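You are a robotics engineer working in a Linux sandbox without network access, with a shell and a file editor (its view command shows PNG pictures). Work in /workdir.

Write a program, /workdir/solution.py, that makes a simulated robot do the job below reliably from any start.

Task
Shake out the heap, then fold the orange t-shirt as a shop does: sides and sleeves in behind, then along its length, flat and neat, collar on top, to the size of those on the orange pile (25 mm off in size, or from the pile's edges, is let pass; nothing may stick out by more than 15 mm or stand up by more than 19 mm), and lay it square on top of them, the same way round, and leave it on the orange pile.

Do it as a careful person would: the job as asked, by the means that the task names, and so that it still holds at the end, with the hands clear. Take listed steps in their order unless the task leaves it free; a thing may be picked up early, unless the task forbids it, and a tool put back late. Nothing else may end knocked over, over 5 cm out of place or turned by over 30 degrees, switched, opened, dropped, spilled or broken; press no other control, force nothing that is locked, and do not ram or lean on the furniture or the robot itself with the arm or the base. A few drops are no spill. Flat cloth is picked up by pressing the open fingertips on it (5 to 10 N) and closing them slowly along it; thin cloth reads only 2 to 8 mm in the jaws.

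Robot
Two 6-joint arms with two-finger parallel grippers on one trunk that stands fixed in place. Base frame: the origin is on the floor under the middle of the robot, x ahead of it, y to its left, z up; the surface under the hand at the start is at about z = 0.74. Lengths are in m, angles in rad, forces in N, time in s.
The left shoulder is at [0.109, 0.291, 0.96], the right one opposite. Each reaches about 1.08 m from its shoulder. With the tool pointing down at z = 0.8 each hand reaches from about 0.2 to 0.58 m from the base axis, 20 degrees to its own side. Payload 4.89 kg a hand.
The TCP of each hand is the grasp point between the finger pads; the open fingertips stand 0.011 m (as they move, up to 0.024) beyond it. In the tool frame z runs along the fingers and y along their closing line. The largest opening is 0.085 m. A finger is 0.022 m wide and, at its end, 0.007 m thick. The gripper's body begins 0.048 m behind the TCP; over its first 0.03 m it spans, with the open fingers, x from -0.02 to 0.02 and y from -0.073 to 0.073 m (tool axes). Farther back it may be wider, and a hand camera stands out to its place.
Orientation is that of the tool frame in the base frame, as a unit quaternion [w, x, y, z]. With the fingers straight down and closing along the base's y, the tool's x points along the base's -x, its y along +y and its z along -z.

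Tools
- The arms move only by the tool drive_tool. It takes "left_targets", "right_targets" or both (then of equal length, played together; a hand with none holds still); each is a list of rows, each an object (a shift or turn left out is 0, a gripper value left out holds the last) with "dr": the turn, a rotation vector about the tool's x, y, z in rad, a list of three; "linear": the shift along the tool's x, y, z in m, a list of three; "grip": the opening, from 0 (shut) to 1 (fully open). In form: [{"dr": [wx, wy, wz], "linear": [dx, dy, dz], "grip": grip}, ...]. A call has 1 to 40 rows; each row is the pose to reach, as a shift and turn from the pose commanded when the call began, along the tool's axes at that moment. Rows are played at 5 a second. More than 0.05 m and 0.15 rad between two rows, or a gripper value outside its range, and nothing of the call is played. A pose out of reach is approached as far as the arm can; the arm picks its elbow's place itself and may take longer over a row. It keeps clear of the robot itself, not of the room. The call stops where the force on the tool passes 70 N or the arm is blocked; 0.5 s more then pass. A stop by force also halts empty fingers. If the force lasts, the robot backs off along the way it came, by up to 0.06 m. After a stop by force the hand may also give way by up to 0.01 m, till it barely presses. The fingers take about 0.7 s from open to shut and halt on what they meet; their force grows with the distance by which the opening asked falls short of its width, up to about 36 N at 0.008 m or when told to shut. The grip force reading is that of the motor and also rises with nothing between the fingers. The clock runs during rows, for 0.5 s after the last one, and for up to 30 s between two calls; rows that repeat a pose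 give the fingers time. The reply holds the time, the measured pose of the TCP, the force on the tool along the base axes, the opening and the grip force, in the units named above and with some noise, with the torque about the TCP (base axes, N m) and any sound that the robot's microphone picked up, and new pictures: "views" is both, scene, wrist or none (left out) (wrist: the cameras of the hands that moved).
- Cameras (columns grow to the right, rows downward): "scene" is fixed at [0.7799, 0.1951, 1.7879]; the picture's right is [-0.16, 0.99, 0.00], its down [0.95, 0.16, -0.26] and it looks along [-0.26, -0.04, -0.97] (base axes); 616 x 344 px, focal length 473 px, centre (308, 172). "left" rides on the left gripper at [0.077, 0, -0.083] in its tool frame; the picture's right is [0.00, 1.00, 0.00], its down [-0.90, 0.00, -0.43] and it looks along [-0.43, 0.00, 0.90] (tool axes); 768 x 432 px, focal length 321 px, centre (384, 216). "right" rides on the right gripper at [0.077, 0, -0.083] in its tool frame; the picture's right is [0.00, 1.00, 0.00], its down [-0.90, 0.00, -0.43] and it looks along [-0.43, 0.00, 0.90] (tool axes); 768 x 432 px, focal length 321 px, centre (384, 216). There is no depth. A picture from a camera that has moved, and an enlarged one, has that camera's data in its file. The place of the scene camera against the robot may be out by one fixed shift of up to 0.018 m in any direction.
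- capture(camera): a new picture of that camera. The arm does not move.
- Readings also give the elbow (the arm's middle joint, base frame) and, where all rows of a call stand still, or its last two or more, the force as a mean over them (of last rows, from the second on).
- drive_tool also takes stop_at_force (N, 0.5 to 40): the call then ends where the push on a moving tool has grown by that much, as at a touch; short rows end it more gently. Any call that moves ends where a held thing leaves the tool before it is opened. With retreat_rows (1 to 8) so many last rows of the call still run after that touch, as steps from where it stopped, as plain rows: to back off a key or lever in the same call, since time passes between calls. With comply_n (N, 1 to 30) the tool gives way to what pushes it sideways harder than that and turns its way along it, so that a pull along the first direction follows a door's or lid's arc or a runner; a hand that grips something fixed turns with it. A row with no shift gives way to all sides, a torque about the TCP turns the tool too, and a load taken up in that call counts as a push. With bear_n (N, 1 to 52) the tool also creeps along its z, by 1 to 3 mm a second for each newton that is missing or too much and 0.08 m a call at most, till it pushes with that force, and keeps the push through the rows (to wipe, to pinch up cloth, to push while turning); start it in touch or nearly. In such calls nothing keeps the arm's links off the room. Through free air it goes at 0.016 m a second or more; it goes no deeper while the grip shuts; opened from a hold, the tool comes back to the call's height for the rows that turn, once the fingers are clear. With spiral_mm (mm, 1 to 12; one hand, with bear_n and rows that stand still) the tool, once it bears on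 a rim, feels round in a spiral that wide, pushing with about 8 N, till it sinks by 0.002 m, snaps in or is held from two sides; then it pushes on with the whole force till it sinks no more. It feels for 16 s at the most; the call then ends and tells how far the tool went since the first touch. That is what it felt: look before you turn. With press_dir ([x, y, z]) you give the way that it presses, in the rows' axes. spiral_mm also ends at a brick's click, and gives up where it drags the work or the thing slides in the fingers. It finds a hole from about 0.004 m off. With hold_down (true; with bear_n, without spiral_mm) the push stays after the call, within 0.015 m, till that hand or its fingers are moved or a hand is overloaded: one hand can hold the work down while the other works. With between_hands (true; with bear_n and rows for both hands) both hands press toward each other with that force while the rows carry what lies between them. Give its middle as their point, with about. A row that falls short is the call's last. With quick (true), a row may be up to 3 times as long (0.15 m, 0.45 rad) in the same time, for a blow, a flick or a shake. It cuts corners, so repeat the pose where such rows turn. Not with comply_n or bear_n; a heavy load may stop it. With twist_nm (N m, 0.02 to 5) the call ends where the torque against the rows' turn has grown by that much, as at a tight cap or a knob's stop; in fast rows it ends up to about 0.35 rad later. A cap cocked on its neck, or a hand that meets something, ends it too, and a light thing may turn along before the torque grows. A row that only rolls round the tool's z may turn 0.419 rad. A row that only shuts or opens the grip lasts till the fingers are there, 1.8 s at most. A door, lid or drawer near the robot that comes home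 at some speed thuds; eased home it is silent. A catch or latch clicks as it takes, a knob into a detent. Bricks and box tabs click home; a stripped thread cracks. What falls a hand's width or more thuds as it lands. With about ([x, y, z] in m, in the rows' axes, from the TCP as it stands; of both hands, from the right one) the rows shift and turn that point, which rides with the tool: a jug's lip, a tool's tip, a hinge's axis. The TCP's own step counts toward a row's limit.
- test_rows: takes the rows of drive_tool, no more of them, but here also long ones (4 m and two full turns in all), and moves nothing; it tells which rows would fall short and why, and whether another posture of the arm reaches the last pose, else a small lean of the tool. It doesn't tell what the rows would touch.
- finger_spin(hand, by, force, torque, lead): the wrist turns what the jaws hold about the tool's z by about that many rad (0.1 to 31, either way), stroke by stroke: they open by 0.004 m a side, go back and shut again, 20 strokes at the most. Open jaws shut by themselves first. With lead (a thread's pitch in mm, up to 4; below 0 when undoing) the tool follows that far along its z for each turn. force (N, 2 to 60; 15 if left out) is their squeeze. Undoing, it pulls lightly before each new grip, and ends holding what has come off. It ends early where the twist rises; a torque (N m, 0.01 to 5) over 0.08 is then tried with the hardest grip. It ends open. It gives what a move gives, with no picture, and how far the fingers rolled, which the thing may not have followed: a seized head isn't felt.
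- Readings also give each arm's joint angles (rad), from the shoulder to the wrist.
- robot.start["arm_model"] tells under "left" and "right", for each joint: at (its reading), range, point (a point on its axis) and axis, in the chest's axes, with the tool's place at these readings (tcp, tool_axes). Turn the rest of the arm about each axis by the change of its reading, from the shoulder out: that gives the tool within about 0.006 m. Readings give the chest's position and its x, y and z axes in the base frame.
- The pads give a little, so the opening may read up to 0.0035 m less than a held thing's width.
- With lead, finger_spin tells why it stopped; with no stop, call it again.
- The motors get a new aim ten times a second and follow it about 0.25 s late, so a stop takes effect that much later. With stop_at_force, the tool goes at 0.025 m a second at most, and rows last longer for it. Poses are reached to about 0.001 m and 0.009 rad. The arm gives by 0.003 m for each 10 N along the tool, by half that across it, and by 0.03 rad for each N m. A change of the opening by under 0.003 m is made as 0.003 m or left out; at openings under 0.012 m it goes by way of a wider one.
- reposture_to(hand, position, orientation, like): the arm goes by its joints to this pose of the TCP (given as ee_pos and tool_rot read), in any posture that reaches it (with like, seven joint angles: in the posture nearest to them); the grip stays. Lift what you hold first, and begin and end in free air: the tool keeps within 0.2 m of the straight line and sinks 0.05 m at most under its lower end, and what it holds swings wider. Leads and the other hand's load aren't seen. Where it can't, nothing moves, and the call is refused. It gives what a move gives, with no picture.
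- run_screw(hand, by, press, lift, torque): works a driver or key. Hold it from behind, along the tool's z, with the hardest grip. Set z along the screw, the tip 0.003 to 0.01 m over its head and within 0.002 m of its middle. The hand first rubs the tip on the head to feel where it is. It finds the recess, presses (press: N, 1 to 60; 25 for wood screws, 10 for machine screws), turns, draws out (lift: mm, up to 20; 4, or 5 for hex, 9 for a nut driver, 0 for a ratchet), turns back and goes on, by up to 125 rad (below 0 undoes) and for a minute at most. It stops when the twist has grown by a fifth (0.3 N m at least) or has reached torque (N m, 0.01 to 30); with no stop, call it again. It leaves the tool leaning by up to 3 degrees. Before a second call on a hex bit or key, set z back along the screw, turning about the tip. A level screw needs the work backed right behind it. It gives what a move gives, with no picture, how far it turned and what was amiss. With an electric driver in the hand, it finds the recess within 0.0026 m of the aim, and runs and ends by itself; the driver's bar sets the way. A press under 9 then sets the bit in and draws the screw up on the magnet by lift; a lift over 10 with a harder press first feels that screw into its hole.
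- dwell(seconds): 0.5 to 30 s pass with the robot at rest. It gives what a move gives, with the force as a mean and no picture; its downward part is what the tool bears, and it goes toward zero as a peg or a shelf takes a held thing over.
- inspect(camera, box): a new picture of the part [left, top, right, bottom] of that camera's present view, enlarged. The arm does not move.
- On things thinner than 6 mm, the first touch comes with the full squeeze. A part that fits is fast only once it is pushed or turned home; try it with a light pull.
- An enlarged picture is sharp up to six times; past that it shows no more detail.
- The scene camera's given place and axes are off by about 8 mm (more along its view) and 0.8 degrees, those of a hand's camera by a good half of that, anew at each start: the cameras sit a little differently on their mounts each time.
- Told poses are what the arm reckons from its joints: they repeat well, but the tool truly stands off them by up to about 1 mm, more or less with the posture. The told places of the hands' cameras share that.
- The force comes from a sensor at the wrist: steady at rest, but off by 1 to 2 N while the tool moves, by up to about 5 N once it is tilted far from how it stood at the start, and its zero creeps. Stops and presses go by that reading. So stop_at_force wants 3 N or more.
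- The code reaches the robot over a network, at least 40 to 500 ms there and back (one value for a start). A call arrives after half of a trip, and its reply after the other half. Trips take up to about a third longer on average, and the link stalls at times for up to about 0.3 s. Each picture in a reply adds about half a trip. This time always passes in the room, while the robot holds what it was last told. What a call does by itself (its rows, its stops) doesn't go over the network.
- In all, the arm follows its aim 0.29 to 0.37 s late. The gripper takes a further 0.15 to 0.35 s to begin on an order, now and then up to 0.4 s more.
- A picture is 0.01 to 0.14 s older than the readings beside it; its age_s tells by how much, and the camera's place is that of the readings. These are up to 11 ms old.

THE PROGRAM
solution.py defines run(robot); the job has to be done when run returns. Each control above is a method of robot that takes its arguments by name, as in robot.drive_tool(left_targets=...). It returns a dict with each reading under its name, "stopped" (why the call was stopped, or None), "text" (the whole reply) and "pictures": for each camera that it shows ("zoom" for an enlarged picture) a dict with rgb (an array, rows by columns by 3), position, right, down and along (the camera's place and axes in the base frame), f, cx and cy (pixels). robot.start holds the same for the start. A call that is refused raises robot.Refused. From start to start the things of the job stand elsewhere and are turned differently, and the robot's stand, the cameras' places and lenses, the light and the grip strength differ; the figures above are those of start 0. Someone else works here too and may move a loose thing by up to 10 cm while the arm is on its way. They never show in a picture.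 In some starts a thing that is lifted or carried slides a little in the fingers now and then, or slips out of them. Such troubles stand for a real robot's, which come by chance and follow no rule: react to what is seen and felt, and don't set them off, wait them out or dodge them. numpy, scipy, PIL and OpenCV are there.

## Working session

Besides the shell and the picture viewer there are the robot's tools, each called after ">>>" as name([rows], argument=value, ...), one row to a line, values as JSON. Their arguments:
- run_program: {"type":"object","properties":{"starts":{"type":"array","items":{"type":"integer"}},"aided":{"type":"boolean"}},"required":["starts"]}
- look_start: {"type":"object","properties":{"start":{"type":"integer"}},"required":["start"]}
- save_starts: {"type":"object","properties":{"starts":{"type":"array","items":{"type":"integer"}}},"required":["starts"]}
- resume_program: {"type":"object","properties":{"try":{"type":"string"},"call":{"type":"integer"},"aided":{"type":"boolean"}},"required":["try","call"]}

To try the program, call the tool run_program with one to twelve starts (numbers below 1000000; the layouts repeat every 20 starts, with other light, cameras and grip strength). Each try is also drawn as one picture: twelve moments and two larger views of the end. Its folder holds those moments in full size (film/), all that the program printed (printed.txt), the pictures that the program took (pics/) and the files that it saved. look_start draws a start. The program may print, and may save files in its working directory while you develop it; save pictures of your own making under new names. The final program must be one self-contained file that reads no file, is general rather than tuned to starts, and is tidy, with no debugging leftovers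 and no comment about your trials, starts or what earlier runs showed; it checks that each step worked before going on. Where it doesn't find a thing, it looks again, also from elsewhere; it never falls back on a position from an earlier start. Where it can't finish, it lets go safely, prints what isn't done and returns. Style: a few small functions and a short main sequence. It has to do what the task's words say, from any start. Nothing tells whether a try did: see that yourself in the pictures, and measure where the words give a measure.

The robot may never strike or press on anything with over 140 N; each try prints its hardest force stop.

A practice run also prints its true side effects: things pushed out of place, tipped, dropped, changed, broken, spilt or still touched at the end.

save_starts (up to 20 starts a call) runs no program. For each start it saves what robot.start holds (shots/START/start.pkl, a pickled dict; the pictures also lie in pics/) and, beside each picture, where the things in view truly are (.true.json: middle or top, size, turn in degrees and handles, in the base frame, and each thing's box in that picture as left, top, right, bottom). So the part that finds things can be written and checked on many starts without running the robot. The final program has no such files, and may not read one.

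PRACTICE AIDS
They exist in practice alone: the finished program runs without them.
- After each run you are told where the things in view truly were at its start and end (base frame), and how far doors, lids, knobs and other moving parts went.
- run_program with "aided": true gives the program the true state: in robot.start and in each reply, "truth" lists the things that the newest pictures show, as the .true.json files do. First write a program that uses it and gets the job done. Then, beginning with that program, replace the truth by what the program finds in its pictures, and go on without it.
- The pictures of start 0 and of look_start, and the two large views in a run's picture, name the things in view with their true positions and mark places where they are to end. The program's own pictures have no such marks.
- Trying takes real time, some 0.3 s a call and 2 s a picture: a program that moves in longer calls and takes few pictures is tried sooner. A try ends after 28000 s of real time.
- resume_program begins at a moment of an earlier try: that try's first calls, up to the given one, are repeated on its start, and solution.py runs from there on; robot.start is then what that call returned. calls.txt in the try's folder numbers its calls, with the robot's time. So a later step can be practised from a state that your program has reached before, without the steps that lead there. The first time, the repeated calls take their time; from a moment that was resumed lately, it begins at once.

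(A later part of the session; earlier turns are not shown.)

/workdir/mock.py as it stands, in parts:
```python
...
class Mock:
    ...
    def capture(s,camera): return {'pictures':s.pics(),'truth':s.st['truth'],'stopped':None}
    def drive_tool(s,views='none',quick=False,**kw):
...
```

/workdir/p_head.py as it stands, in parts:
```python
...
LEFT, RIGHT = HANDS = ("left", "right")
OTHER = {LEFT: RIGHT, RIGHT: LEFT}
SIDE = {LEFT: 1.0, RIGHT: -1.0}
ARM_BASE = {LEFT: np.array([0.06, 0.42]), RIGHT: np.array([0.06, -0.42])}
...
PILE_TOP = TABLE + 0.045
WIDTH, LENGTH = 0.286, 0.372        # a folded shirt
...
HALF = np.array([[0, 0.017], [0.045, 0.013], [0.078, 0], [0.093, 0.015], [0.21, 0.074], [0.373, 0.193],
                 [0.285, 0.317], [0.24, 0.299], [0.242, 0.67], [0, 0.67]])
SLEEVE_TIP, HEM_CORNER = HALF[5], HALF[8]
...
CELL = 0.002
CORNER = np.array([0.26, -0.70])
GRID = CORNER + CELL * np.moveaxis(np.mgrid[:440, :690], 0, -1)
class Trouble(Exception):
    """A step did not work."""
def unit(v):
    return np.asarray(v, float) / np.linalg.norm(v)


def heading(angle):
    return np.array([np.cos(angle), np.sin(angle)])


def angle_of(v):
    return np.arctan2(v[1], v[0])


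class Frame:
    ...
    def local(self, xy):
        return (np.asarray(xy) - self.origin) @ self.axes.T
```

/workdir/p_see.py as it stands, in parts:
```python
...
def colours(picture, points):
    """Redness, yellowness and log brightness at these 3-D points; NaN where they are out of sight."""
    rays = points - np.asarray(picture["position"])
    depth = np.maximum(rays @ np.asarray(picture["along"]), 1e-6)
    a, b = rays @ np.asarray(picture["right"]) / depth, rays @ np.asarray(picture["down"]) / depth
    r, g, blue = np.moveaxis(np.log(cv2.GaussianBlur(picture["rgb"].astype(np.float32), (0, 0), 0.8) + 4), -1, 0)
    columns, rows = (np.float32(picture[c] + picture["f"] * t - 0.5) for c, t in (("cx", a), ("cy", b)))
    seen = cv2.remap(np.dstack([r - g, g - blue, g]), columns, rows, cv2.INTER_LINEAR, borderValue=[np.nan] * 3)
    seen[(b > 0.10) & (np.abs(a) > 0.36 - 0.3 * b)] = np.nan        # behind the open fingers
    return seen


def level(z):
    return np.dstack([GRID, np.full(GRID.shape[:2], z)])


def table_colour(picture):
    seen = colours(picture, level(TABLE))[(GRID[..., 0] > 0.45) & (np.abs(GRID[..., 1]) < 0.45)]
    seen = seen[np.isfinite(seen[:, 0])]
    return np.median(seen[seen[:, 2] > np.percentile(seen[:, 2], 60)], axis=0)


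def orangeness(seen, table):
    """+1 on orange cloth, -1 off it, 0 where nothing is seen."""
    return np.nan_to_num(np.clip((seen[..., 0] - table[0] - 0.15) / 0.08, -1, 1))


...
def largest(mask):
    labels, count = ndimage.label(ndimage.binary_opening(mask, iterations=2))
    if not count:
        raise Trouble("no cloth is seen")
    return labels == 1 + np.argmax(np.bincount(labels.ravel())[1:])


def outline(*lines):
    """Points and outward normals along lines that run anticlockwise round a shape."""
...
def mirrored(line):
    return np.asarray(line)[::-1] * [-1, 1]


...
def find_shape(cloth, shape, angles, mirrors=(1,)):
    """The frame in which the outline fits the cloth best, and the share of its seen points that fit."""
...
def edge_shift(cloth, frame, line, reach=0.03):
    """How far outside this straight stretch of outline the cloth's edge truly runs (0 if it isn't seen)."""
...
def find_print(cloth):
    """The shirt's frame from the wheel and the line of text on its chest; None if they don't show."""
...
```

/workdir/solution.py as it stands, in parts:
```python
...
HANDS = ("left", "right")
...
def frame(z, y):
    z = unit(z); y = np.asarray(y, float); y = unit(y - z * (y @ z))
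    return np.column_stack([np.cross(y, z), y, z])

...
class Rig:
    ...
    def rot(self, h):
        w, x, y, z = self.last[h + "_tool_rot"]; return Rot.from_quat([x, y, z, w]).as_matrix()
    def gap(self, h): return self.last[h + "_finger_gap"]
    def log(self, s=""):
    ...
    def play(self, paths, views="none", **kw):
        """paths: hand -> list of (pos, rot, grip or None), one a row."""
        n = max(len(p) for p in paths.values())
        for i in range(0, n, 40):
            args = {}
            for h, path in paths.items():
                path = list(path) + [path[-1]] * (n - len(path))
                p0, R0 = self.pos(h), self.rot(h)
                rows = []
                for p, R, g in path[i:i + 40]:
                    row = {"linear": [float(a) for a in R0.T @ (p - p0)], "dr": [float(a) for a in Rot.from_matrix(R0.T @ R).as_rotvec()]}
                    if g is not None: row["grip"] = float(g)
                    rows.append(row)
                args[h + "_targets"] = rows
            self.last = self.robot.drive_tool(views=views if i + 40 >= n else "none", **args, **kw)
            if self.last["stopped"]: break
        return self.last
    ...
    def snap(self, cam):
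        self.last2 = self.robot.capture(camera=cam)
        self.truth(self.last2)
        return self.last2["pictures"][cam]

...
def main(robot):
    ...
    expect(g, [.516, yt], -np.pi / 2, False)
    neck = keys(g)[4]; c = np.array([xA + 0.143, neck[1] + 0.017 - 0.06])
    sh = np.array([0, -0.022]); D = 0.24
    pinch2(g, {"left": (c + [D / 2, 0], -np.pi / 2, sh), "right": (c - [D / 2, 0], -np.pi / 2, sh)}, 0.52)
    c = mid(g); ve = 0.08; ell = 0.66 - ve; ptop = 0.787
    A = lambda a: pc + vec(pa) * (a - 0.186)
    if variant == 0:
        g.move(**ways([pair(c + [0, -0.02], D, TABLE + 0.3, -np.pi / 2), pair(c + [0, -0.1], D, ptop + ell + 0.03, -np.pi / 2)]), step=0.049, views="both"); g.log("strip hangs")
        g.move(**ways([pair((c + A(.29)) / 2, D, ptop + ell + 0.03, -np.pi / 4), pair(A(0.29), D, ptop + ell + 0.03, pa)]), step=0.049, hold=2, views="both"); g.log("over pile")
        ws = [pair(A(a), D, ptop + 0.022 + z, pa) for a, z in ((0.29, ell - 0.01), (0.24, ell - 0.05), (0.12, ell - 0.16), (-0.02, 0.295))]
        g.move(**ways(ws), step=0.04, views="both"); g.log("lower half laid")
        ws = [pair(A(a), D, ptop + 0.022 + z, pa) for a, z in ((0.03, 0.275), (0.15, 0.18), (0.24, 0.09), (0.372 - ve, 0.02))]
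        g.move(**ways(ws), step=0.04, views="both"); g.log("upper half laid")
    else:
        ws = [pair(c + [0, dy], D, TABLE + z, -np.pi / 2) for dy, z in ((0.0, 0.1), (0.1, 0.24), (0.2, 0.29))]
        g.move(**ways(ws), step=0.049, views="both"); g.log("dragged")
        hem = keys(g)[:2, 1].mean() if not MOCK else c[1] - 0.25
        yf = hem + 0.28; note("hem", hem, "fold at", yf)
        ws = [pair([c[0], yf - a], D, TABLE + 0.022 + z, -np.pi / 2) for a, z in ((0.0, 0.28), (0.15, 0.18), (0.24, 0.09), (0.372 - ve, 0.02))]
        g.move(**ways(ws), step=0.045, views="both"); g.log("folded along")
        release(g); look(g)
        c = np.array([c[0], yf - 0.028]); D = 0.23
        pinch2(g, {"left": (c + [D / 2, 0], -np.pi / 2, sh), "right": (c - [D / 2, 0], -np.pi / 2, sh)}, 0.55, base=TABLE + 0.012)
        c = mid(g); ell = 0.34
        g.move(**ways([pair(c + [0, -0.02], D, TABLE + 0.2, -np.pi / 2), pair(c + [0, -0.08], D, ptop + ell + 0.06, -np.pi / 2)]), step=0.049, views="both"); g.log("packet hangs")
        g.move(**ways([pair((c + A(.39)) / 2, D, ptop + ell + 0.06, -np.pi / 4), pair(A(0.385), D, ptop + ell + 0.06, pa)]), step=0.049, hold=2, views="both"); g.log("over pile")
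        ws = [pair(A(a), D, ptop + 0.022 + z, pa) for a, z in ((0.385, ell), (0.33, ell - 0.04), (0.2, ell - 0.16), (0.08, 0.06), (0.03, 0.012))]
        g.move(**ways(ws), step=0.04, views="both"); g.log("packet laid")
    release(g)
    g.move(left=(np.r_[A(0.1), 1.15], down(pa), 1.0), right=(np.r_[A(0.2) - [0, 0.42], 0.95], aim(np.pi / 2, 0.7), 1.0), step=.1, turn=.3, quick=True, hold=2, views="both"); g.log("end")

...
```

View /workdir/v/a.png

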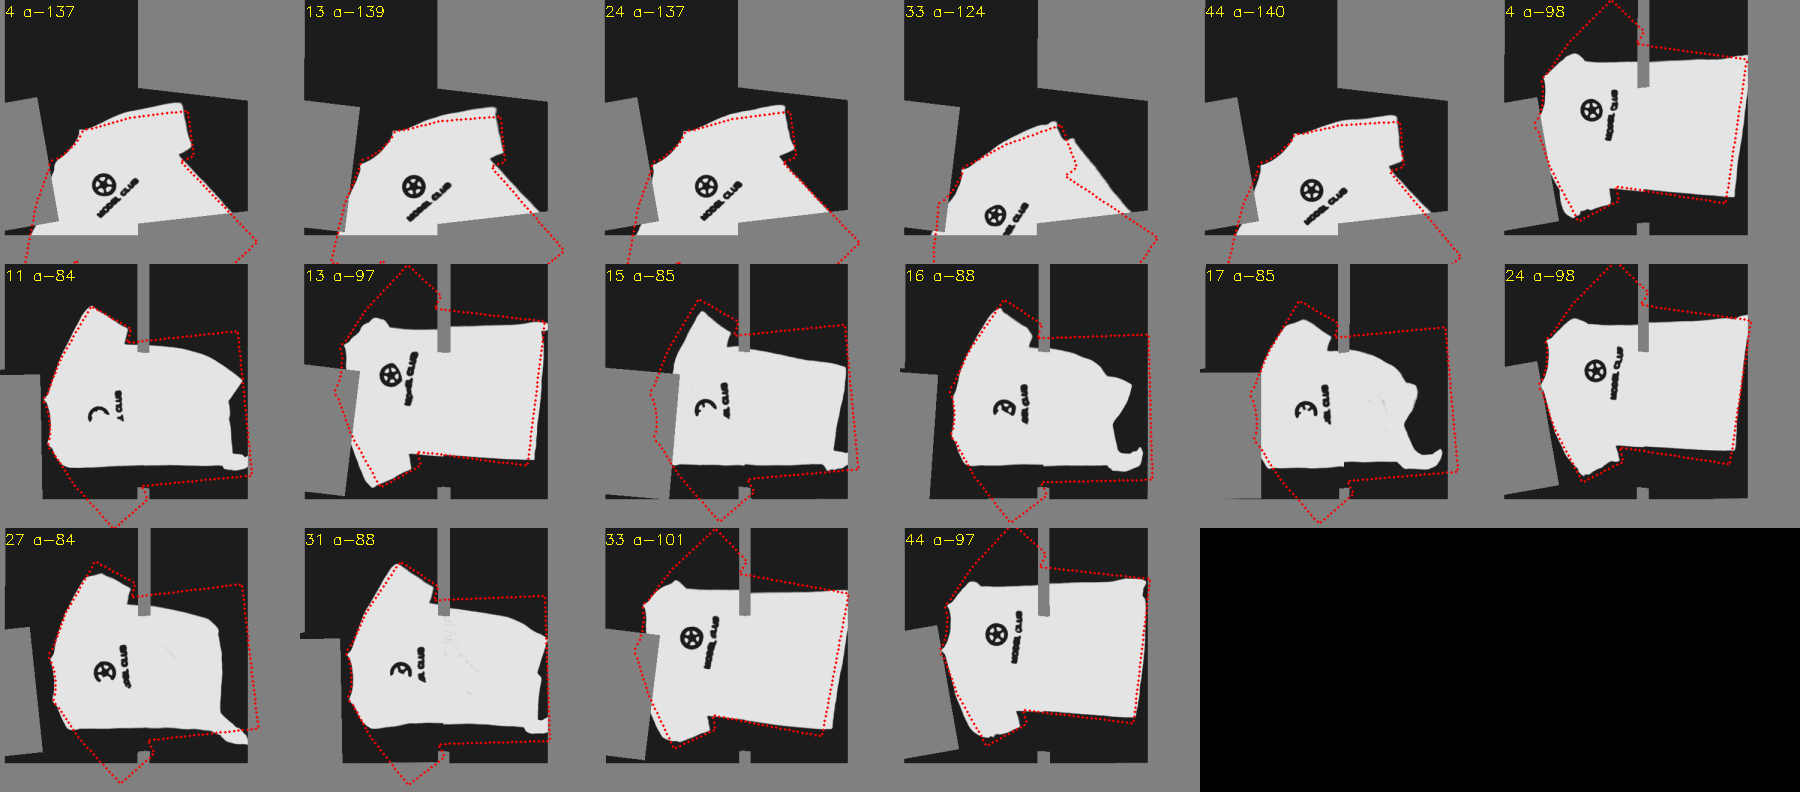

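```bash
cd /workdir; cat > p_move.py <<'E'

# ---------------------------------------------------------------- moving

SLOW, BRISK, FREE = (0.045, 0.13), (0.075, 0.25), (0.12, 0.36)      # m and rad per row


def turned(vector):
    return Rotation.from_rotvec(vector).as_matrix()


def aim(direction, tilt=0.0):
    """The tool, leaning from straight down toward a direction, its camera behind, closing across it."""
    return turned([0, 0, direction]) @ turned([0, np.pi - tilt, 0])


def inward(hand, turn=0.0, tilt=0.0):
    """The tool facing the other hand. Without a turn, the hands stand in a line along y."""
    return aim(turn - SIDE[hand] * np.pi / 2, tilt)


def outward_angle(hand, xy):
    return angle_of(np.asarray(xy)[:2] - ARM_BASE[hand])


def pose(hand, xy, z, tool):
    """A position and this orientation, leant away from the shoulder as far as the arm's reach needs."""
    place, direction = np.r_[xy[:2], z], outward_angle(hand, xy)
    for lean in np.arange(0, 1.7, 0.03):
        leant = turned(np.r_[heading(direction - np.pi / 2), 0] * lean) @ tool
        wrist = place - 0.2425 * leant[:, 2] - np.r_[ARM_BASE[hand], 0.96]
        plane = angle_of(wrist) + SIDE[hand] * np.arcsin(min(1, 0.127 / np.hypot(*wrist[:2])))
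        normal = np.r_[heading(plane + np.pi / 2), 0]
        wrist -= 0.1 * unit(np.cross(leant[:, 2], normal))
        if np.linalg.norm(wrist - normal * (wrist @ normal)) < 0.8:
            break
    return place, leant


def abreast(middle, z, span, turn=0.0, tilts=(0.0, 0.0)):
    """Both hands a span apart, facing each other."""
    half = span / 2 * heading(turn + np.pi / 2)
    return {hand: pose(hand, np.asarray(middle) + SIDE[hand] * half, z, inward(hand, turn, tilt))
            for hand, tilt in zip(HANDS, tilts)}


class Arms:
    """The two arms, driven by poses in the base frame."""

    def __init__(self, robot):
        self.robot, self.reply = robot, robot.start

    def at(self, hand):
        return np.array(self.reply[hand + "_ee_pos"])

    def tool(self, hand):
        return Rotation.from_quat(np.roll(self.reply[hand + "_tool_rot"], -1)).as_matrix()

    def holds(self, hand):
        return 0.0008 < self.reply[hand + "_finger_gap"] < 0.02

    def span(self):
        return np.linalg.norm(self.at(LEFT) - self.at(RIGHT))

    def shifted(self, hands, shift):
        return {hand: (self.at(hand) + shift, self.tool(hand)) for hand in hands}

    def picture(self, camera):
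        reply = self.robot.capture(camera=camera)
        DBG.truth(reply)  #D
        return reply["pictures"][camera]

    def play(self, steps, grips=None, **options):
        """One row for each step (hand -> pose); grips is hand -> an opening, or one for each row."""
        for first in range(0, len(steps), 40):
            rows = {}
            for hand in steps[0]:
                place, tool = self.at(hand), self.tool(hand)
                rows[hand + "_targets"] = mine = []
                for i, step in list(enumerate(steps))[first:first + 40]:
                    mine.append({"linear": (tool.T @ (step[hand][0] - place)).tolist(),
                                 "dr": Rotation.from_matrix(tool.T @ step[hand][1]).as_rotvec().tolist()})
                    if hand in (grips or {}):
                        mine[-1]["grip"] = float(np.broadcast_to(grips[hand], len(steps))[i])
            self.reply = self.robot.drive_tool(**rows, **options)
            DBG.call(self)  #D
            if self.reply["stopped"]:
                raise Trouble(self.reply["stopped"])

    def move(self, *stations, pace=SLOW, rest=0, **options):
        """Go in straight lines through the stations (hand -> pose), then rest for some rows."""
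        now = self.shifted({hand for station in stations for hand in station}, 0)
        steps = []
        for station in stations:
            goal = {**now, **station}
            ways = {hand: (goal[hand][0] - place, Rotation.from_matrix(tool.T @ goal[hand][1]).as_rotvec())
                    for hand, (place, tool) in now.items()}
            count = 1 + int(max(max(np.linalg.norm(way, axis=1) / pace) for way in ways.values()))
            steps += [{hand: (place + share * ways[hand][0], tool @ turned(share * ways[hand][1]))
                       for hand, (place, tool) in now.items()} for share in np.arange(1, count + 1) / count]
            now = goal
        self.play(steps + [now] * rest, quick=pace != SLOW, **options)

    def carry(self, *stations, hands=HANDS, **options):
        """Move with the cloth, and check that it is still held."""
        self.move(*stations, **options)
        if not all(self.holds(hand) for hand in hands):
            raise Trouble("the shirt slipped out of the fingers")


def pinch(arms, spots, opening=0.5, side=1):
    """Pinch up the cloth at the spots (hand -> xy, tool). The finger on the given side of x stays put."""
    hands = list(spots)
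    for attempt in range(3):
        above = {hand: pose(hand, xy, TABLE + 0.034, tool) for hand, (xy, tool) in spots.items()}
        arms.move({hand: (place + [0, 0, 0.07], tool) for hand, (place, tool) in above.items()},
                  pace=FREE, grips=dict.fromkeys(spots, opening), rest=1)
        arms.move(above)
        shut = np.r_[np.zeros(3), np.linspace(0, 1, 7), 1, 1]
        slide = {hand: arms.tool(hand)[:, 1] * 0.04 * opening for hand in spots}
        slide = {hand: way * (np.sign(way[0] + way[1] / 9) * side or 0.3) for hand, way in slide.items()}
        arms.play([{hand: (arms.at(hand) + share * slide[hand], arms.tool(hand)) for hand in spots} for share in shut],
                  dict.fromkeys(spots, opening * (1 - shut)), bear_n=7)
        arms.move(arms.shifted(spots, [0, 0, 0.006]), arms.shifted(spots, [0, 0, 0.015]), rest=3,
                  views="wrist",  #D
                  grips=dict.fromkeys(spots, 0))
        DBG.note("pinched")  #D
        spots = {hand: spot for hand, spot in spots.items() if not arms.holds(hand)}
        opening += 0.15
        if not spots:
            return
    raise Trouble("the cloth could not be pinched up")


def let_go(arms, hands, onward=(0, 0)):
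    """Open the fingers and draw them off upward, brushing the pinched ridge over on the way."""
    onward = np.r_[onward, 0]
    style = DBG.style if onward.any() else 0  #D
    if style == 2:  #D
        opening = np.r_[np.zeros(4), np.linspace(0, 0.45, 5), 0.45, 0.45]  #D
        arms.play([arms.shifted(hands, onward * 0.04 * o) for o in opening], dict.fromkeys(hands, opening), bear_n=4)  #D
        return arms.move(arms.shifted(hands, [0, 0, 0.02]), arms.shifted(hands, [0, 0, 0.1]))  #D
    if style == 0: onward = 0 * onward  #D
    arms.move(*[arms.shifted(hands, 0)] * 4, arms.shifted(hands, 0.02 * onward + [0, 0, 0.004]),
              arms.shifted(hands, 0.04 * onward + [0, 0, 0.02]), arms.shifted(hands, 0.04 * onward + [0, 0, 0.1]),
              grips=dict.fromkeys(hands, 0.35))

E
cat > p_steps.py <<'E'

# ---------------------------------------------------------------- the work place

class Bench:
    """What the hands' cameras know of the table and the pile."""

    def __init__(self, arms):
        self.arms = arms
        pictures = self.look_down({LEFT: (0.62, 0.30), RIGHT: (0.62, -0.48)})
        self.table = {hand: table_colour(picture) for hand, picture in pictures.items()}
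        seen = colours(pictures[RIGHT], level(TABLE))
        wood = (np.abs(seen - self.table[RIGHT]) < [0.1, 0.15, 0.5]).all(-1)
        x, y = GRID[:, 0, 0], GRID[0, :, 1]
        self.near = x[np.argmax(wood[:, (y > -0.48) & (y < -0.3)].mean(1) > 0.5)]
        self.right = y[np.argmax(wood[(x > 0.45) & (x < 0.95)].mean(0) > 0.5)]
        self.find_pile(pictures[LEFT])
        self.cloth = self.chart(pictures)
        DBG.note("bench", self.near, self.right, self.table)  #D

    def look_down(self, places):
        self.arms.move({hand: (np.r_[xy, 1.25], inward(hand)) for hand, xy in places.items()},
                       pace=FREE, grips=dict.fromkeys(places, 1), rest=2, views="both")
        DBG.note("looked")  #D
        return {hand: self.arms.reply["pictures"][hand] for hand in places}

    def find_pile(self, picture):
        """The pile's frame has its origin in the middle, and v runs from the collar to the fold."""
        cloth = orangeness(colours(picture, level(PILE_TOP - 0.005)), self.table[LEFT])
        box = np.array([[1, -1], [1, 1], [-1, 1], [-1, -1], [1, -1]]) * [WIDTH / 2, LENGTH / 2]
        self.pile, share = find_shape(cloth, outline(box), np.radians(np.arange(140, 221, 4)))
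        DBG.note("pile", self.pile.origin, np.degrees(self.pile.angle) - 270, share)  #D
        if share < 0.5:
            raise Trouble("the orange pile is not seen")

    def pile_edge(self, x):
        """y of the pile's right edge, taken on to this x."""
        corner = self.pile([-WIDTH / 2 - 0.015, 0])
        return corner[1] + (x - corner[0]) * np.tan(self.pile.angle)

    def on_pile(self, xy, margin):
        return (np.abs(self.pile.local(xy)) < [WIDTH / 2 + margin, LENGTH / 2 + margin]).all(-1)

    def chart(self, pictures):
        """The shirt on the free table as seen from above, each place from the nearest camera."""
        cloth, nearest = np.zeros(GRID.shape[:2]), np.full(GRID.shape[:2], np.inf)
        for hand, picture in pictures.items():
            seen = orangeness(colours(picture, level(TABLE + 0.005)), self.table[hand])
            away = np.where(seen != 0, np.linalg.norm(GRID - picture["position"][:2], axis=-1), np.inf)
            cloth, nearest = np.where(away < nearest, seen, cloth), np.minimum(away, nearest)
        off = (GRID[..., 0] < self.near + 0.006) | (GRID[..., 1] < self.right + 0.004) | self.on_pile(GRID, 0.025)
        cloth[off] = 0
        DBG.save(cloth)  #D
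        return cloth

    def survey(self, places=None):
        self.cloth = self.chart(self.look_down(places or {LEFT: (0.62, 0.09), RIGHT: (0.62, -0.46)}))
        return self.cloth

    def reachable(self, frame, u, v, step):
        """The point (u, v) of the shirt, moved along it by steps until it lies on the free table."""
        for i in range(14):
            xy = frame([u, v + i * step])
            if xy[0] > self.near + 0.03 and xy[1] > self.right + 0.016 and not self.on_pile(xy, 0.045):
                return xy
        raise Trouble("the shirt lies off the free table")


# ---------------------------------------------------------------- shaking out

MIDDLE = np.array([0.56, -0.12])    # where the shirt is hung up


def grab_heap(arms, bench):
    """Take the top of the heap, or else the middle of the shirt, with the right hand."""
    shirt = largest(ndimage.binary_fill_holes(bench.cloth > 0))
    depth = ndimage.distance_transform_edt(shirt)
    spot = GRID[depth > 0.6 * depth.max()].mean(0)
    if not shirt[tuple(np.int32((spot - CORNER) / CELL))]:
        spot = GRID[np.unravel_index(depth.argmax(), depth.shape)]
    camera = arms.at(RIGHT)[:2] - [0, 0.077]
    top = spot + 0.07 * (camera - spot)             # the heap is high, so it shows too far off
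    DBG.note("heap", spot, top)  #D
    arms.move({RIGHT: pose(RIGHT, top, TABLE + 0.2, aim(0.8))}, pace=FREE, grips={RIGHT: 0.7})
    arms.move({RIGHT: pose(RIGHT, top, TABLE + 0.07, aim(0.8))}, rest=1)
    arms.move(*[arms.shifted([RIGHT], [0, 0, 0.001 * i]) for i in range(8)], grips={RIGHT: 0})
    DBG.note("grabbed")  #D
    if not arms.holds(RIGHT):
        pinch(arms, {RIGHT: (spot, aim(0.8))}, side=0)


def hang_up(arms, bench, hand, height):
    """Let the shirt hang from one hand alone, and return its lowest point as the other hand sees it."""
    other, side = OTHER[hand], SIDE[hand]
    raised = lambda z, tilt: pose(hand, MIDDLE, z, aim(outward_angle(hand, MIDDLE), tilt))
    top = raised(height, 1.57 if height > 1.5 else 1.05)
    eye = np.r_[0.5, MIDDLE[1] - side * 0.36, 1.02], aim(side * 1.41, 1.08)
    if arms.holds(other):
        aside = np.r_[MIDDLE - [0, side * 0.33], 1.15], aim(side * 1.0, 0.7)
        arms.carry({hand: (np.r_[MIDDLE + [0, side * 0.07], 1.25], raised(1.25, 0.8)[1]), other: aside},
                   hands=[hand], pace=BRISK)
        stations = [{other: aside}] * 2
    else:
        stations = [{**arms.shifted([hand], [0, 0, 0.15]), other: (eye[0] + [0, -side * 0.05, 0.15], inward(other))}]
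    arms.carry(*stations, {hand: top, other: eye}, hands=[hand], pace=BRISK, grips={other: 1}, rest=3)
    picture = arms.picture(other)
    sideways = np.r_[heading(angle_of(MIDDLE - picture["position"][:2]) + np.pi / 2), 0]
    drop, offset = np.mgrid[0:min(0.75, height - TABLE - 0.05):0.003, -0.22:0.22:0.003]
    points = top[0] + offset[..., None] * sideways - drop[..., None] * [0, 0, 1]
    seen = colours(picture, points)
    shirt = points[largest((orangeness(seen, bench.table[other]) > 0) & (seen[..., 2] > 2.9))]
    lowest = shirt[shirt[:, 2] < shirt[:, 2].min() + 0.006].mean(0)
    DBG.note("hang", hand, "length", height - lowest[2])  #D
    return lowest


def catch_lowest(arms, bench, hand, lowest, catcher):
    """Trail the hanging shirt's lowest point on the table and pinch it there."""
    other, side = OTHER[hand], SIDE[hand]
    touch = arms.at(hand) - [0, 0, lowest[2] - TABLE]
    tool = aim(outward_angle(hand, MIDDLE), 1.4 if touch[2] > 1.36 else 1.05)
    arms.carry(*[{hand: (touch + [0, side * y, z], tool),
                  other: (np.r_[MIDDLE + [0, side * y2], z2], inward(other, 0, tilt))}
                 for y, z, y2, z2, tilt in ((0, 0.02, -0.2, 0.98, 0.4), (0.12, -0.05, -0.1, 0.96, 0.2),
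                                            (0.32, -0.17, 0.02, 0.93, 0))], hands=[hand], views="both")
    near = np.abs(GRID - [lowest[0], MIDDLE[1] + side * 0.03]).max(-1) < 0.17
    end = GRID[largest(near & (bench.chart({other: arms.reply["pictures"][other]}) > 0))]
    tip = end[side * end[:, 1] < (side * end[:, 1]).min() + 0.004].mean(0)
    spot = end[np.linalg.norm(end - tip, axis=1) < 0.045].mean(0)
    DBG.note("tip", tip, spot)  #D
    if catcher == hand:
        arms.move({hand: (np.r_[MIDDLE + [0, side * 0.26], TABLE + 0.12], aim(outward_angle(hand, MIDDLE), 0.3)),
                   other: (np.r_[MIDDLE - [0, side * 0.4], 1.15], inward(other))}, pace=BRISK)
        let_go(arms, [hand])
    pinch(arms, {catcher: (spot, inward(catcher))}, side=0)


def take_corners(arms, bench, hand, fresh):
    """Pass the shirt from hand to hand by its lowest point until two far corners are held; their distance."""
    for _ in range(6):
        lowest = hang_up(arms, bench, hand, 1.45 if fresh else 1.66)
        length = arms.at(hand)[2] - lowest[2]
        # Held in its middle, the shirt mostly hangs lowest with a sleeve, which is for the right hand.
        catcher = RIGHT if fresh and length < 0.47 else OTHER[hand]
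        catch_lowest(arms, bench, hand, lowest, catcher)
        if length > 0.68 and not fresh:
            return length - 0.045
        hand, fresh = catcher, False
    raise Trouble("no two corners were found")


def spread(arms, span, hang, start, end, height, turn=0.0, shake=False):
    """Hang the shirt between the hands, touch down with it at start and draw it out to end (the hands' middle)."""
    start, end, top = np.array(start), np.array(end), TABLE + hang + 0.04
    level_ = lambda middle, z: abreast(middle, z, span, turn)
    lifted = max(arms.at(LEFT)[2], arms.at(RIGHT)[2], TABLE + 0.2)
    middle = np.array([np.clip((arms.at(LEFT)[0] + arms.at(RIGHT)[0]) / 2, 0.5, 0.75), start[1]])
    arms.carry({hand: pose(hand, arms.at(hand), lifted, inward(hand, turn)) for hand in HANDS}, level_(middle, top),
               pace=BRISK, views="both")
    DBG.note("hanging")  #D
    if shake:
        arms.play([level_(middle + [x, 0], top) for x in (0.09, 0.09, -0.04, -0.04, 0.09, 0.09, 0, 0)], quick=True)
    arms.carry(level_(start, top), level_(start, top - 0.03), pace=BRISK)
    way, run = unit(end - start), np.linalg.norm(end - start)
    slope = min(1, (run - 0.05) / (hang - 0.06))
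    arms.carry(*[level_(start + way * (0.03 + slope * drop), max(height, TABLE + hang - 0.02 - drop))
                 for drop in np.linspace(0, hang - 0.08, 4)], level_(end, height), views="both")
    DBG.note("laid")  #D


def shake_out(arms, bench):
    """End with the shirt spread face up and the left hand on a hem corner; returns the shirt's frame."""
    hand = next((hand for hand in HANDS if arms.holds(hand)), None)
    fresh, away = hand is None, False
    if fresh:
        grab_heap(arms, bench)
    shoulder = outline(np.vstack([mirrored(HALF[1:3]), HALF[:8], [[0.241, 0.42]]]))
    for _ in range(4):
        span = take_corners(arms, bench, hand or RIGHT, fresh)
        y = min(bench.pile_edge(0.6), 0.15) + 0.03 - span / 2
        start, end = (0.42, 0.93) if away else (0.89, 0.38)
        spread(arms, span, 0.48, [start, y], [end, y], TABLE + 0.1, shake=True)
        let_go(arms, [RIGHT])
        cloth = bench.survey({RIGHT: (0.66, -0.38)})
        shirt, share = find_shape(cloth, shoulder, np.radians(np.arange(0, 360, 4)), mirrors=(1, -1))
        face_up = find_print(cloth) is not None
        DBG.note("diag", share, np.degrees(shirt.angle), shirt.mirror, face_up, shirt(HEM_CORNER))  #D
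        hand, fresh, away = LEFT, False, False
        if share > 0.55:
            if face_up and np.linalg.norm(shirt(HEM_CORNER) - arms.at(LEFT)[:2]) < 0.2:
                return shirt
            # Begin again from the free sleeve. Which sleeve it is tells which way the front will face.
            pinch(arms, {RIGHT: (bench.reachable(shirt, 0.335, 0.203, 0.005), aim(0))}, side=0)
            hand, away = RIGHT, (shirt.mirror > 0) == face_up
        DBG.limit(arms, 150)  #D
    raise Trouble("the shirt would not spread out")


def lay_flat(arms, bench, shirt):
    """Take the shoulder above the held hem corner and lay the shirt out with its collar to the right."""
    pinch(arms, {RIGHT: (shirt([0.18, 0.08]), inward(RIGHT, shirt.angle - np.pi / 2))}, side=0)
    span = np.clip(arms.span(), 0.52, 0.575)
    y = np.clip(bench.pile_edge(0.6) - 0.62, bench.right + 0.04, bench.right + 0.09) + span / 2
    start, end = (0.40, 0.925) if shirt.mirror > 0 else (0.99, 0.465)
    spread(arms, span, 0.56, [start, y], [end, y], TABLE + 0.05, turn=-0.12 * shirt.mirror)
    let_go(arms, HANDS)


# ---------------------------------------------------------------- folding

SHOULDER_V, HEM_V = 0.068, 0.625    # where the side folds are pinched
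TOP_WIDTH, HEM_WIDTH = 0.284, 0.272


def find_front(bench):
    shirt = find_print(bench.survey())
    if shirt is None or abs(shirt.angle - np.pi / 2) > 0.5:
        raise Trouble("the shirt does not lie face up with its collar to the right")
    DBG.note("front", shirt.origin, np.degrees(shirt.angle))  #D
    return shirt


def side_edge(bench, shirt, u, v, reach=0.04):
    """u of the shirt's edge that is looked for near (u, v)."""
    line = np.array([[abs(u), v - 0.05], [abs(u), v + 0.05]])
    return u + np.sign(u) * edge_shift(bench.cloth, shirt, line if u > 0 else mirrored(line), reach)


def pinch_fold_line(arms, bench, shirt, u_top, u_hem, side):
    spots = {RIGHT: bench.reachable(shirt, u_top, SHOULDER_V, 0.005), LEFT: bench.reachable(shirt, u_hem, HEM_V, -0.01)}
    turn = angle_of(spots[LEFT] - spots[RIGHT]) - np.pi / 2
    DBG.note("fold line", u_top, u_hem, shirt.local(spots[RIGHT]), shirt.local(spots[LEFT]), spots)  #D
    pinch(arms, {hand: (xy, inward(hand, turn)) for hand, xy in spots.items()}, side=side)
    return shirt.local(spots[RIGHT])[1]


def fold_near_side(arms, bench, open_side):
    """Lift the shirt by the near fold line and lay it down again over the side that hangs from it."""
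    shirt = find_front(bench)
    seam = side_edge(bench, shirt, open_side * 0.235, 0.5, 0.05)
    v = pinch_fold_line(arms, bench, shirt, -TOP_WIDTH / 2, seam - open_side * 0.235 - HEM_WIDTH / 2, side=1)
    span, x = arms.span() + 0.003, bench.near + 0.12
    y = np.clip(bench.pile_edge(0.73) - 0.61, bench.right + 0.028, bench.right + 0.09) + v - SHOULDER_V + span / 2
    over_pile = bench.on_pile(np.array([x, y + span / 2]), 0.04)
    spread(arms, span, 0.525, [x + 0.5, y], [x, y], (PILE_TOP if over_pile else TABLE) + 0.032)
    let_go(arms, HANDS, [-1, 0])


def fold_far_side(arms, bench):
    """Turn the far fold line up like a page until its side hangs free, and lay it back over that side."""
    shirt = find_front(bench)
    upper, lower = (side_edge(bench, shirt, -0.135, v) for v in (0.2, 0.48))
    near_top, near_hem = upper + (upper - lower) * 0.4, lower + (lower - upper) * 0.4
    DBG.note("near edge", upper, lower)  #D
    pinch_fold_line(arms, bench, shirt, near_top + TOP_WIDTH - 0.004, near_hem + HEM_WIDTH - 0.004, side=-1)
    held = {hand: (arms.at(hand)[:2], arms.tool(hand)) for hand in HANDS}
    across = shirt.axes[0]
    page = [(0, 0.07), (-0.04, 0.155), (-0.115, 0.225), (-0.2, 0.265), (-0.2, 0.265), (-0.2, 0.265), (-0.195, 0.235),
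            (-0.015, 0.05), (0.004, 0.032)]
    arms.carry(*[{hand: pose(hand, xy + u * across, TABLE + z, tool) for hand, (xy, tool) in held.items()}
                 for u, z in page[:5]], views="both")
    DBG.note("page up")  #D
    arms.carry(*[{hand: pose(hand, xy + u * across, TABLE + z, tool) for hand, (xy, tool) in held.items()}
                 for u, z in page[6:]], views="both")
    DBG.note("page down")  #D
    let_go(arms, HANDS, across)


def fold_onto_pile(arms, bench):
    """Lift the strip by its cross fold, so that its lower half hangs behind, and lay it on the pile."""
    bench.find_pile(bench.look_down({LEFT: bench.pile.origin + [0, 0.02], RIGHT: (0.62, -0.46)})[LEFT])
    shirt = find_front(bench)
    edges = np.array([[side_edge(bench, shirt, u, v) for u in (-0.137, 0.137)] for v in (0.2, 0.372, 0.48)])
    DBG.note("strip", edges.tolist())  #D
    middle = shirt([edges[1].mean(), LENGTH + 0.004])
    turn = angle_of(shirt([edges[2].mean(), 0.48]) - shirt([edges[0].mean(), 0.2])) - np.pi
    span, tilts = DBG.span, (0.1, 0.28)
    hands = abreast(middle, TABLE, span, turn, tilts)
    pinch(arms, {hand: (hands[hand][0][:2], inward(hand, turn, tilt)) for hand, tilt in zip(HANDS, tilts)}, side=0)
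    middle, up = (arms.at(LEFT) + arms.at(RIGHT))[:2] / 2, PILE_TOP + LENGTH + 0.04
    arms.carry(*[abreast(middle - DBG.peel * back * shirt.axes[1], z, span, turn, tilts)
                 for back, z in ((0.05, TABLE + 0.1), (0.13, TABLE + 0.28), (0.1, up))], views="both")
    DBG.note("packet hangs")  #D
    pile, squared = bench.pile, bench.pile.angle - np.pi
    along = lambda v, z: abreast(pile([0, v - LENGTH / 2]), PILE_TOP + z, span, squared, tilts)
    arms.carry(abreast((middle + pile([0, -0.2])) / 2, up, span, (turn + squared) / 2, tilts),
               along(-0.015, up - PILE_TOP), rest=3, views="both")
    DBG.note("over pile")  #D
    arms.carry(along(-0.015, LENGTH + 0.005), along(0.03, LENGTH - 0.03), along(0.17, LENGTH - 0.165),
               along(LENGTH - 0.06, 0.065), along(LENGTH - 0.022, 0.036), pace=SLOW, views="both")
    DBG.note("packet laid")  #D
    let_go(arms, HANDS, pile.axes[1])


def check_pile(arms, bench):
    picture = bench.look_down({LEFT: bench.pile.origin + [0, 0.02], RIGHT: (0.62, -0.3)})[LEFT]
    cloth = orangeness(colours(picture, level(PILE_TOP + 0.015)), bench.table[LEFT])
    shirt = find_print(cloth)
    DBG.note("final", shirt and (bench.pile.local(shirt([0, LENGTH / 2])), np.degrees(shirt.angle - bench.pile.angle)))  #D
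    DBG.side_views(arms, bench)  #D


def run(robot):
    arms = Arms(robot)
    DBG.begin(robot)  #D
    bench = Bench(arms)
    for attempt in range(3):
        try:
            if attempt and not any(map(arms.holds, HANDS)):
                bench.survey()
            shirt = shake_out(arms, bench)
            lay_flat(arms, bench, shirt)
            fold_near_side(arms, bench, -shirt.mirror)
            fold_far_side(arms, bench)
            fold_onto_pile(arms, bench)
            check_pile(arms, bench)
            return
        except (Trouble, robot.Refused) as trouble:
            DBG.note("TROUBLE", repr(trouble))  #D
            if arms.reply["t"] > 110: break  #D
    print("The shirt is not folded.")
E
cat > p_dbg.py <<'E'


# ---- development only
import time, traceback
class DBG:
    style, span, peel, n, t0, shirt = 1, 0.17, 1.0, 0, time.time(), None
    TABLE = VARIANTS
    def begin(robot):
        key = "%.4f" % robot.start["left_ee_pos"][0] + "%.3f" % robot.start["pictures"]["scene"]["position"][0]
        for k, v in DBG.TABLE.get(key, {}).items(): setattr(DBG, k, v)
        DBG.note("variant", key, DBG.TABLE.get(key))
    def note(*a):
        with open("log.txt", "a") as f, np.printoptions(precision=3, suppress=True): print("#", *[round(float(x), 3) if isinstance(x, float) else x for x in a], file=f)
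    def truth(reply):
        for t in reply.get("truth") or []:
            if t["name"] == "orange t-shirt":
                with open("log.txt", "a") as f: print("      own", t["own_corners"], "neck", t["neck"], "top", t["top_z"], "corners", t["corners"], file=f)
    def call(arms):
        r = arms.reply
        with open("log.txt", "a") as f:
            print("[%.0f t=%.1f]" % (time.time() - DBG.t0, r["t"]), *["%s %s F%s g%.1f/%.0f" % (h[0], np.round(r[h + "_ee_pos"], 3).tolist(), r[h + "_ft_force"], 1000 * r[h + "_finger_gap"], r[h + "_finger_force"]) for h in HANDS], r["stopped"] or "", "PIC" if r.get("pictures") else "", r["text"][:300] if "short" in r["text"] or "reach" in r["text"] else "", file=f)
        DBG.truth(r)
    def save(cloth):
        DBG.n += 1; cv2.imwrite("chart%02d.png" % DBG.n, np.uint8(128 + 100 * cloth)[::-1, ::-1]); DBG.note("chart", DBG.n)
    def limit(arms, t):
        if arms.reply["t"] > t: raise Trouble("dev time limit")
    def side_views(arms, bench):
        c = bench.pile.origin
        arms.move({RIGHT: (np.r_[c - [0, 0.36], 0.93], aim(np.pi / 2, 0.75)), LEFT: (np.r_[c + [-0.1, 0.0], 1.12], aim(0, -0.1))}, pace=FREE, rest=2, views="both")
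_run = run
def run(robot):
    try: _run(robot)
    except Exception:
        DBG.note(traceback.format_exc()); print(traceback.format_exc()[-200:])
E
cat > build.sh <<'E'
#!/bin/bash
cd /workdir
cat p_head.py p_see.py p_move.py p_steps.py > body.py
( cat body.py; echo "VARIANTS = $(cat variants.txt 2>/dev/null || echo {})"; cat p_dbg.py ) > solution.py
cat p_head.py p_see.py > see.py
E
chmod +x build.sh; ./build.sh; python - <<'E'
import solution as s, lib0, numpy as np
print(np.abs(s.aim(.7,.4)-lib0.aim(.7,.4)).max())
E
```

```text
1.1102230246251565e-16
```

>>> save_starts(starts=[20,21,22,23,24,27,31,33,35,36,37,39])

```text
shots/20: start.pkl, pics/000_scene.true.json, pics/000_right.true.json, pics/000_left.true.json
shots/21: start.pkl, pics/000_scene.true.json, pics/000_right.true.json, pics/000_left.true.json
shots/22: start.pkl, pics/000_scene.true.json, pics/000_right.true.json, pics/000_left.true.json
shots/23: start.pkl, pics/000_scene.true.json, pics/000_right.true.json, pics/000_left.true.json
shots/24: start.pkl, pics/000_scene.true.json, pics/000_right.true.json, pics/000_left.true.json
shots/27: start.pkl, pics/000_scene.true.json, pics/000_right.true.json, pics/000_left.true.json
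shots/31: start.pkl, pics/000_scene.true.json, pics/000_right.true.json, pics/000_left.true.json
shots/33: start.pkl, pics/000_scene.true.json, pics/000_right.true.json, pics/000_left.true.json
shots/35: start.pkl, pics/000_scene.true.json, pics/000_right.true.json, pics/000_left.true.json
shots/36: start.pkl, pics/000_scene.true.json, pics/000_right.true.json, pics/000_left.true.json
shots/37: start.pkl, pics/000_scene.true.json, pics/000_right.true.json, pics/000_left.true.json
shots/39: start.pkl, pics/000_scene.true.json, pics/000_right.true.json, pics/000_left.true.json
```

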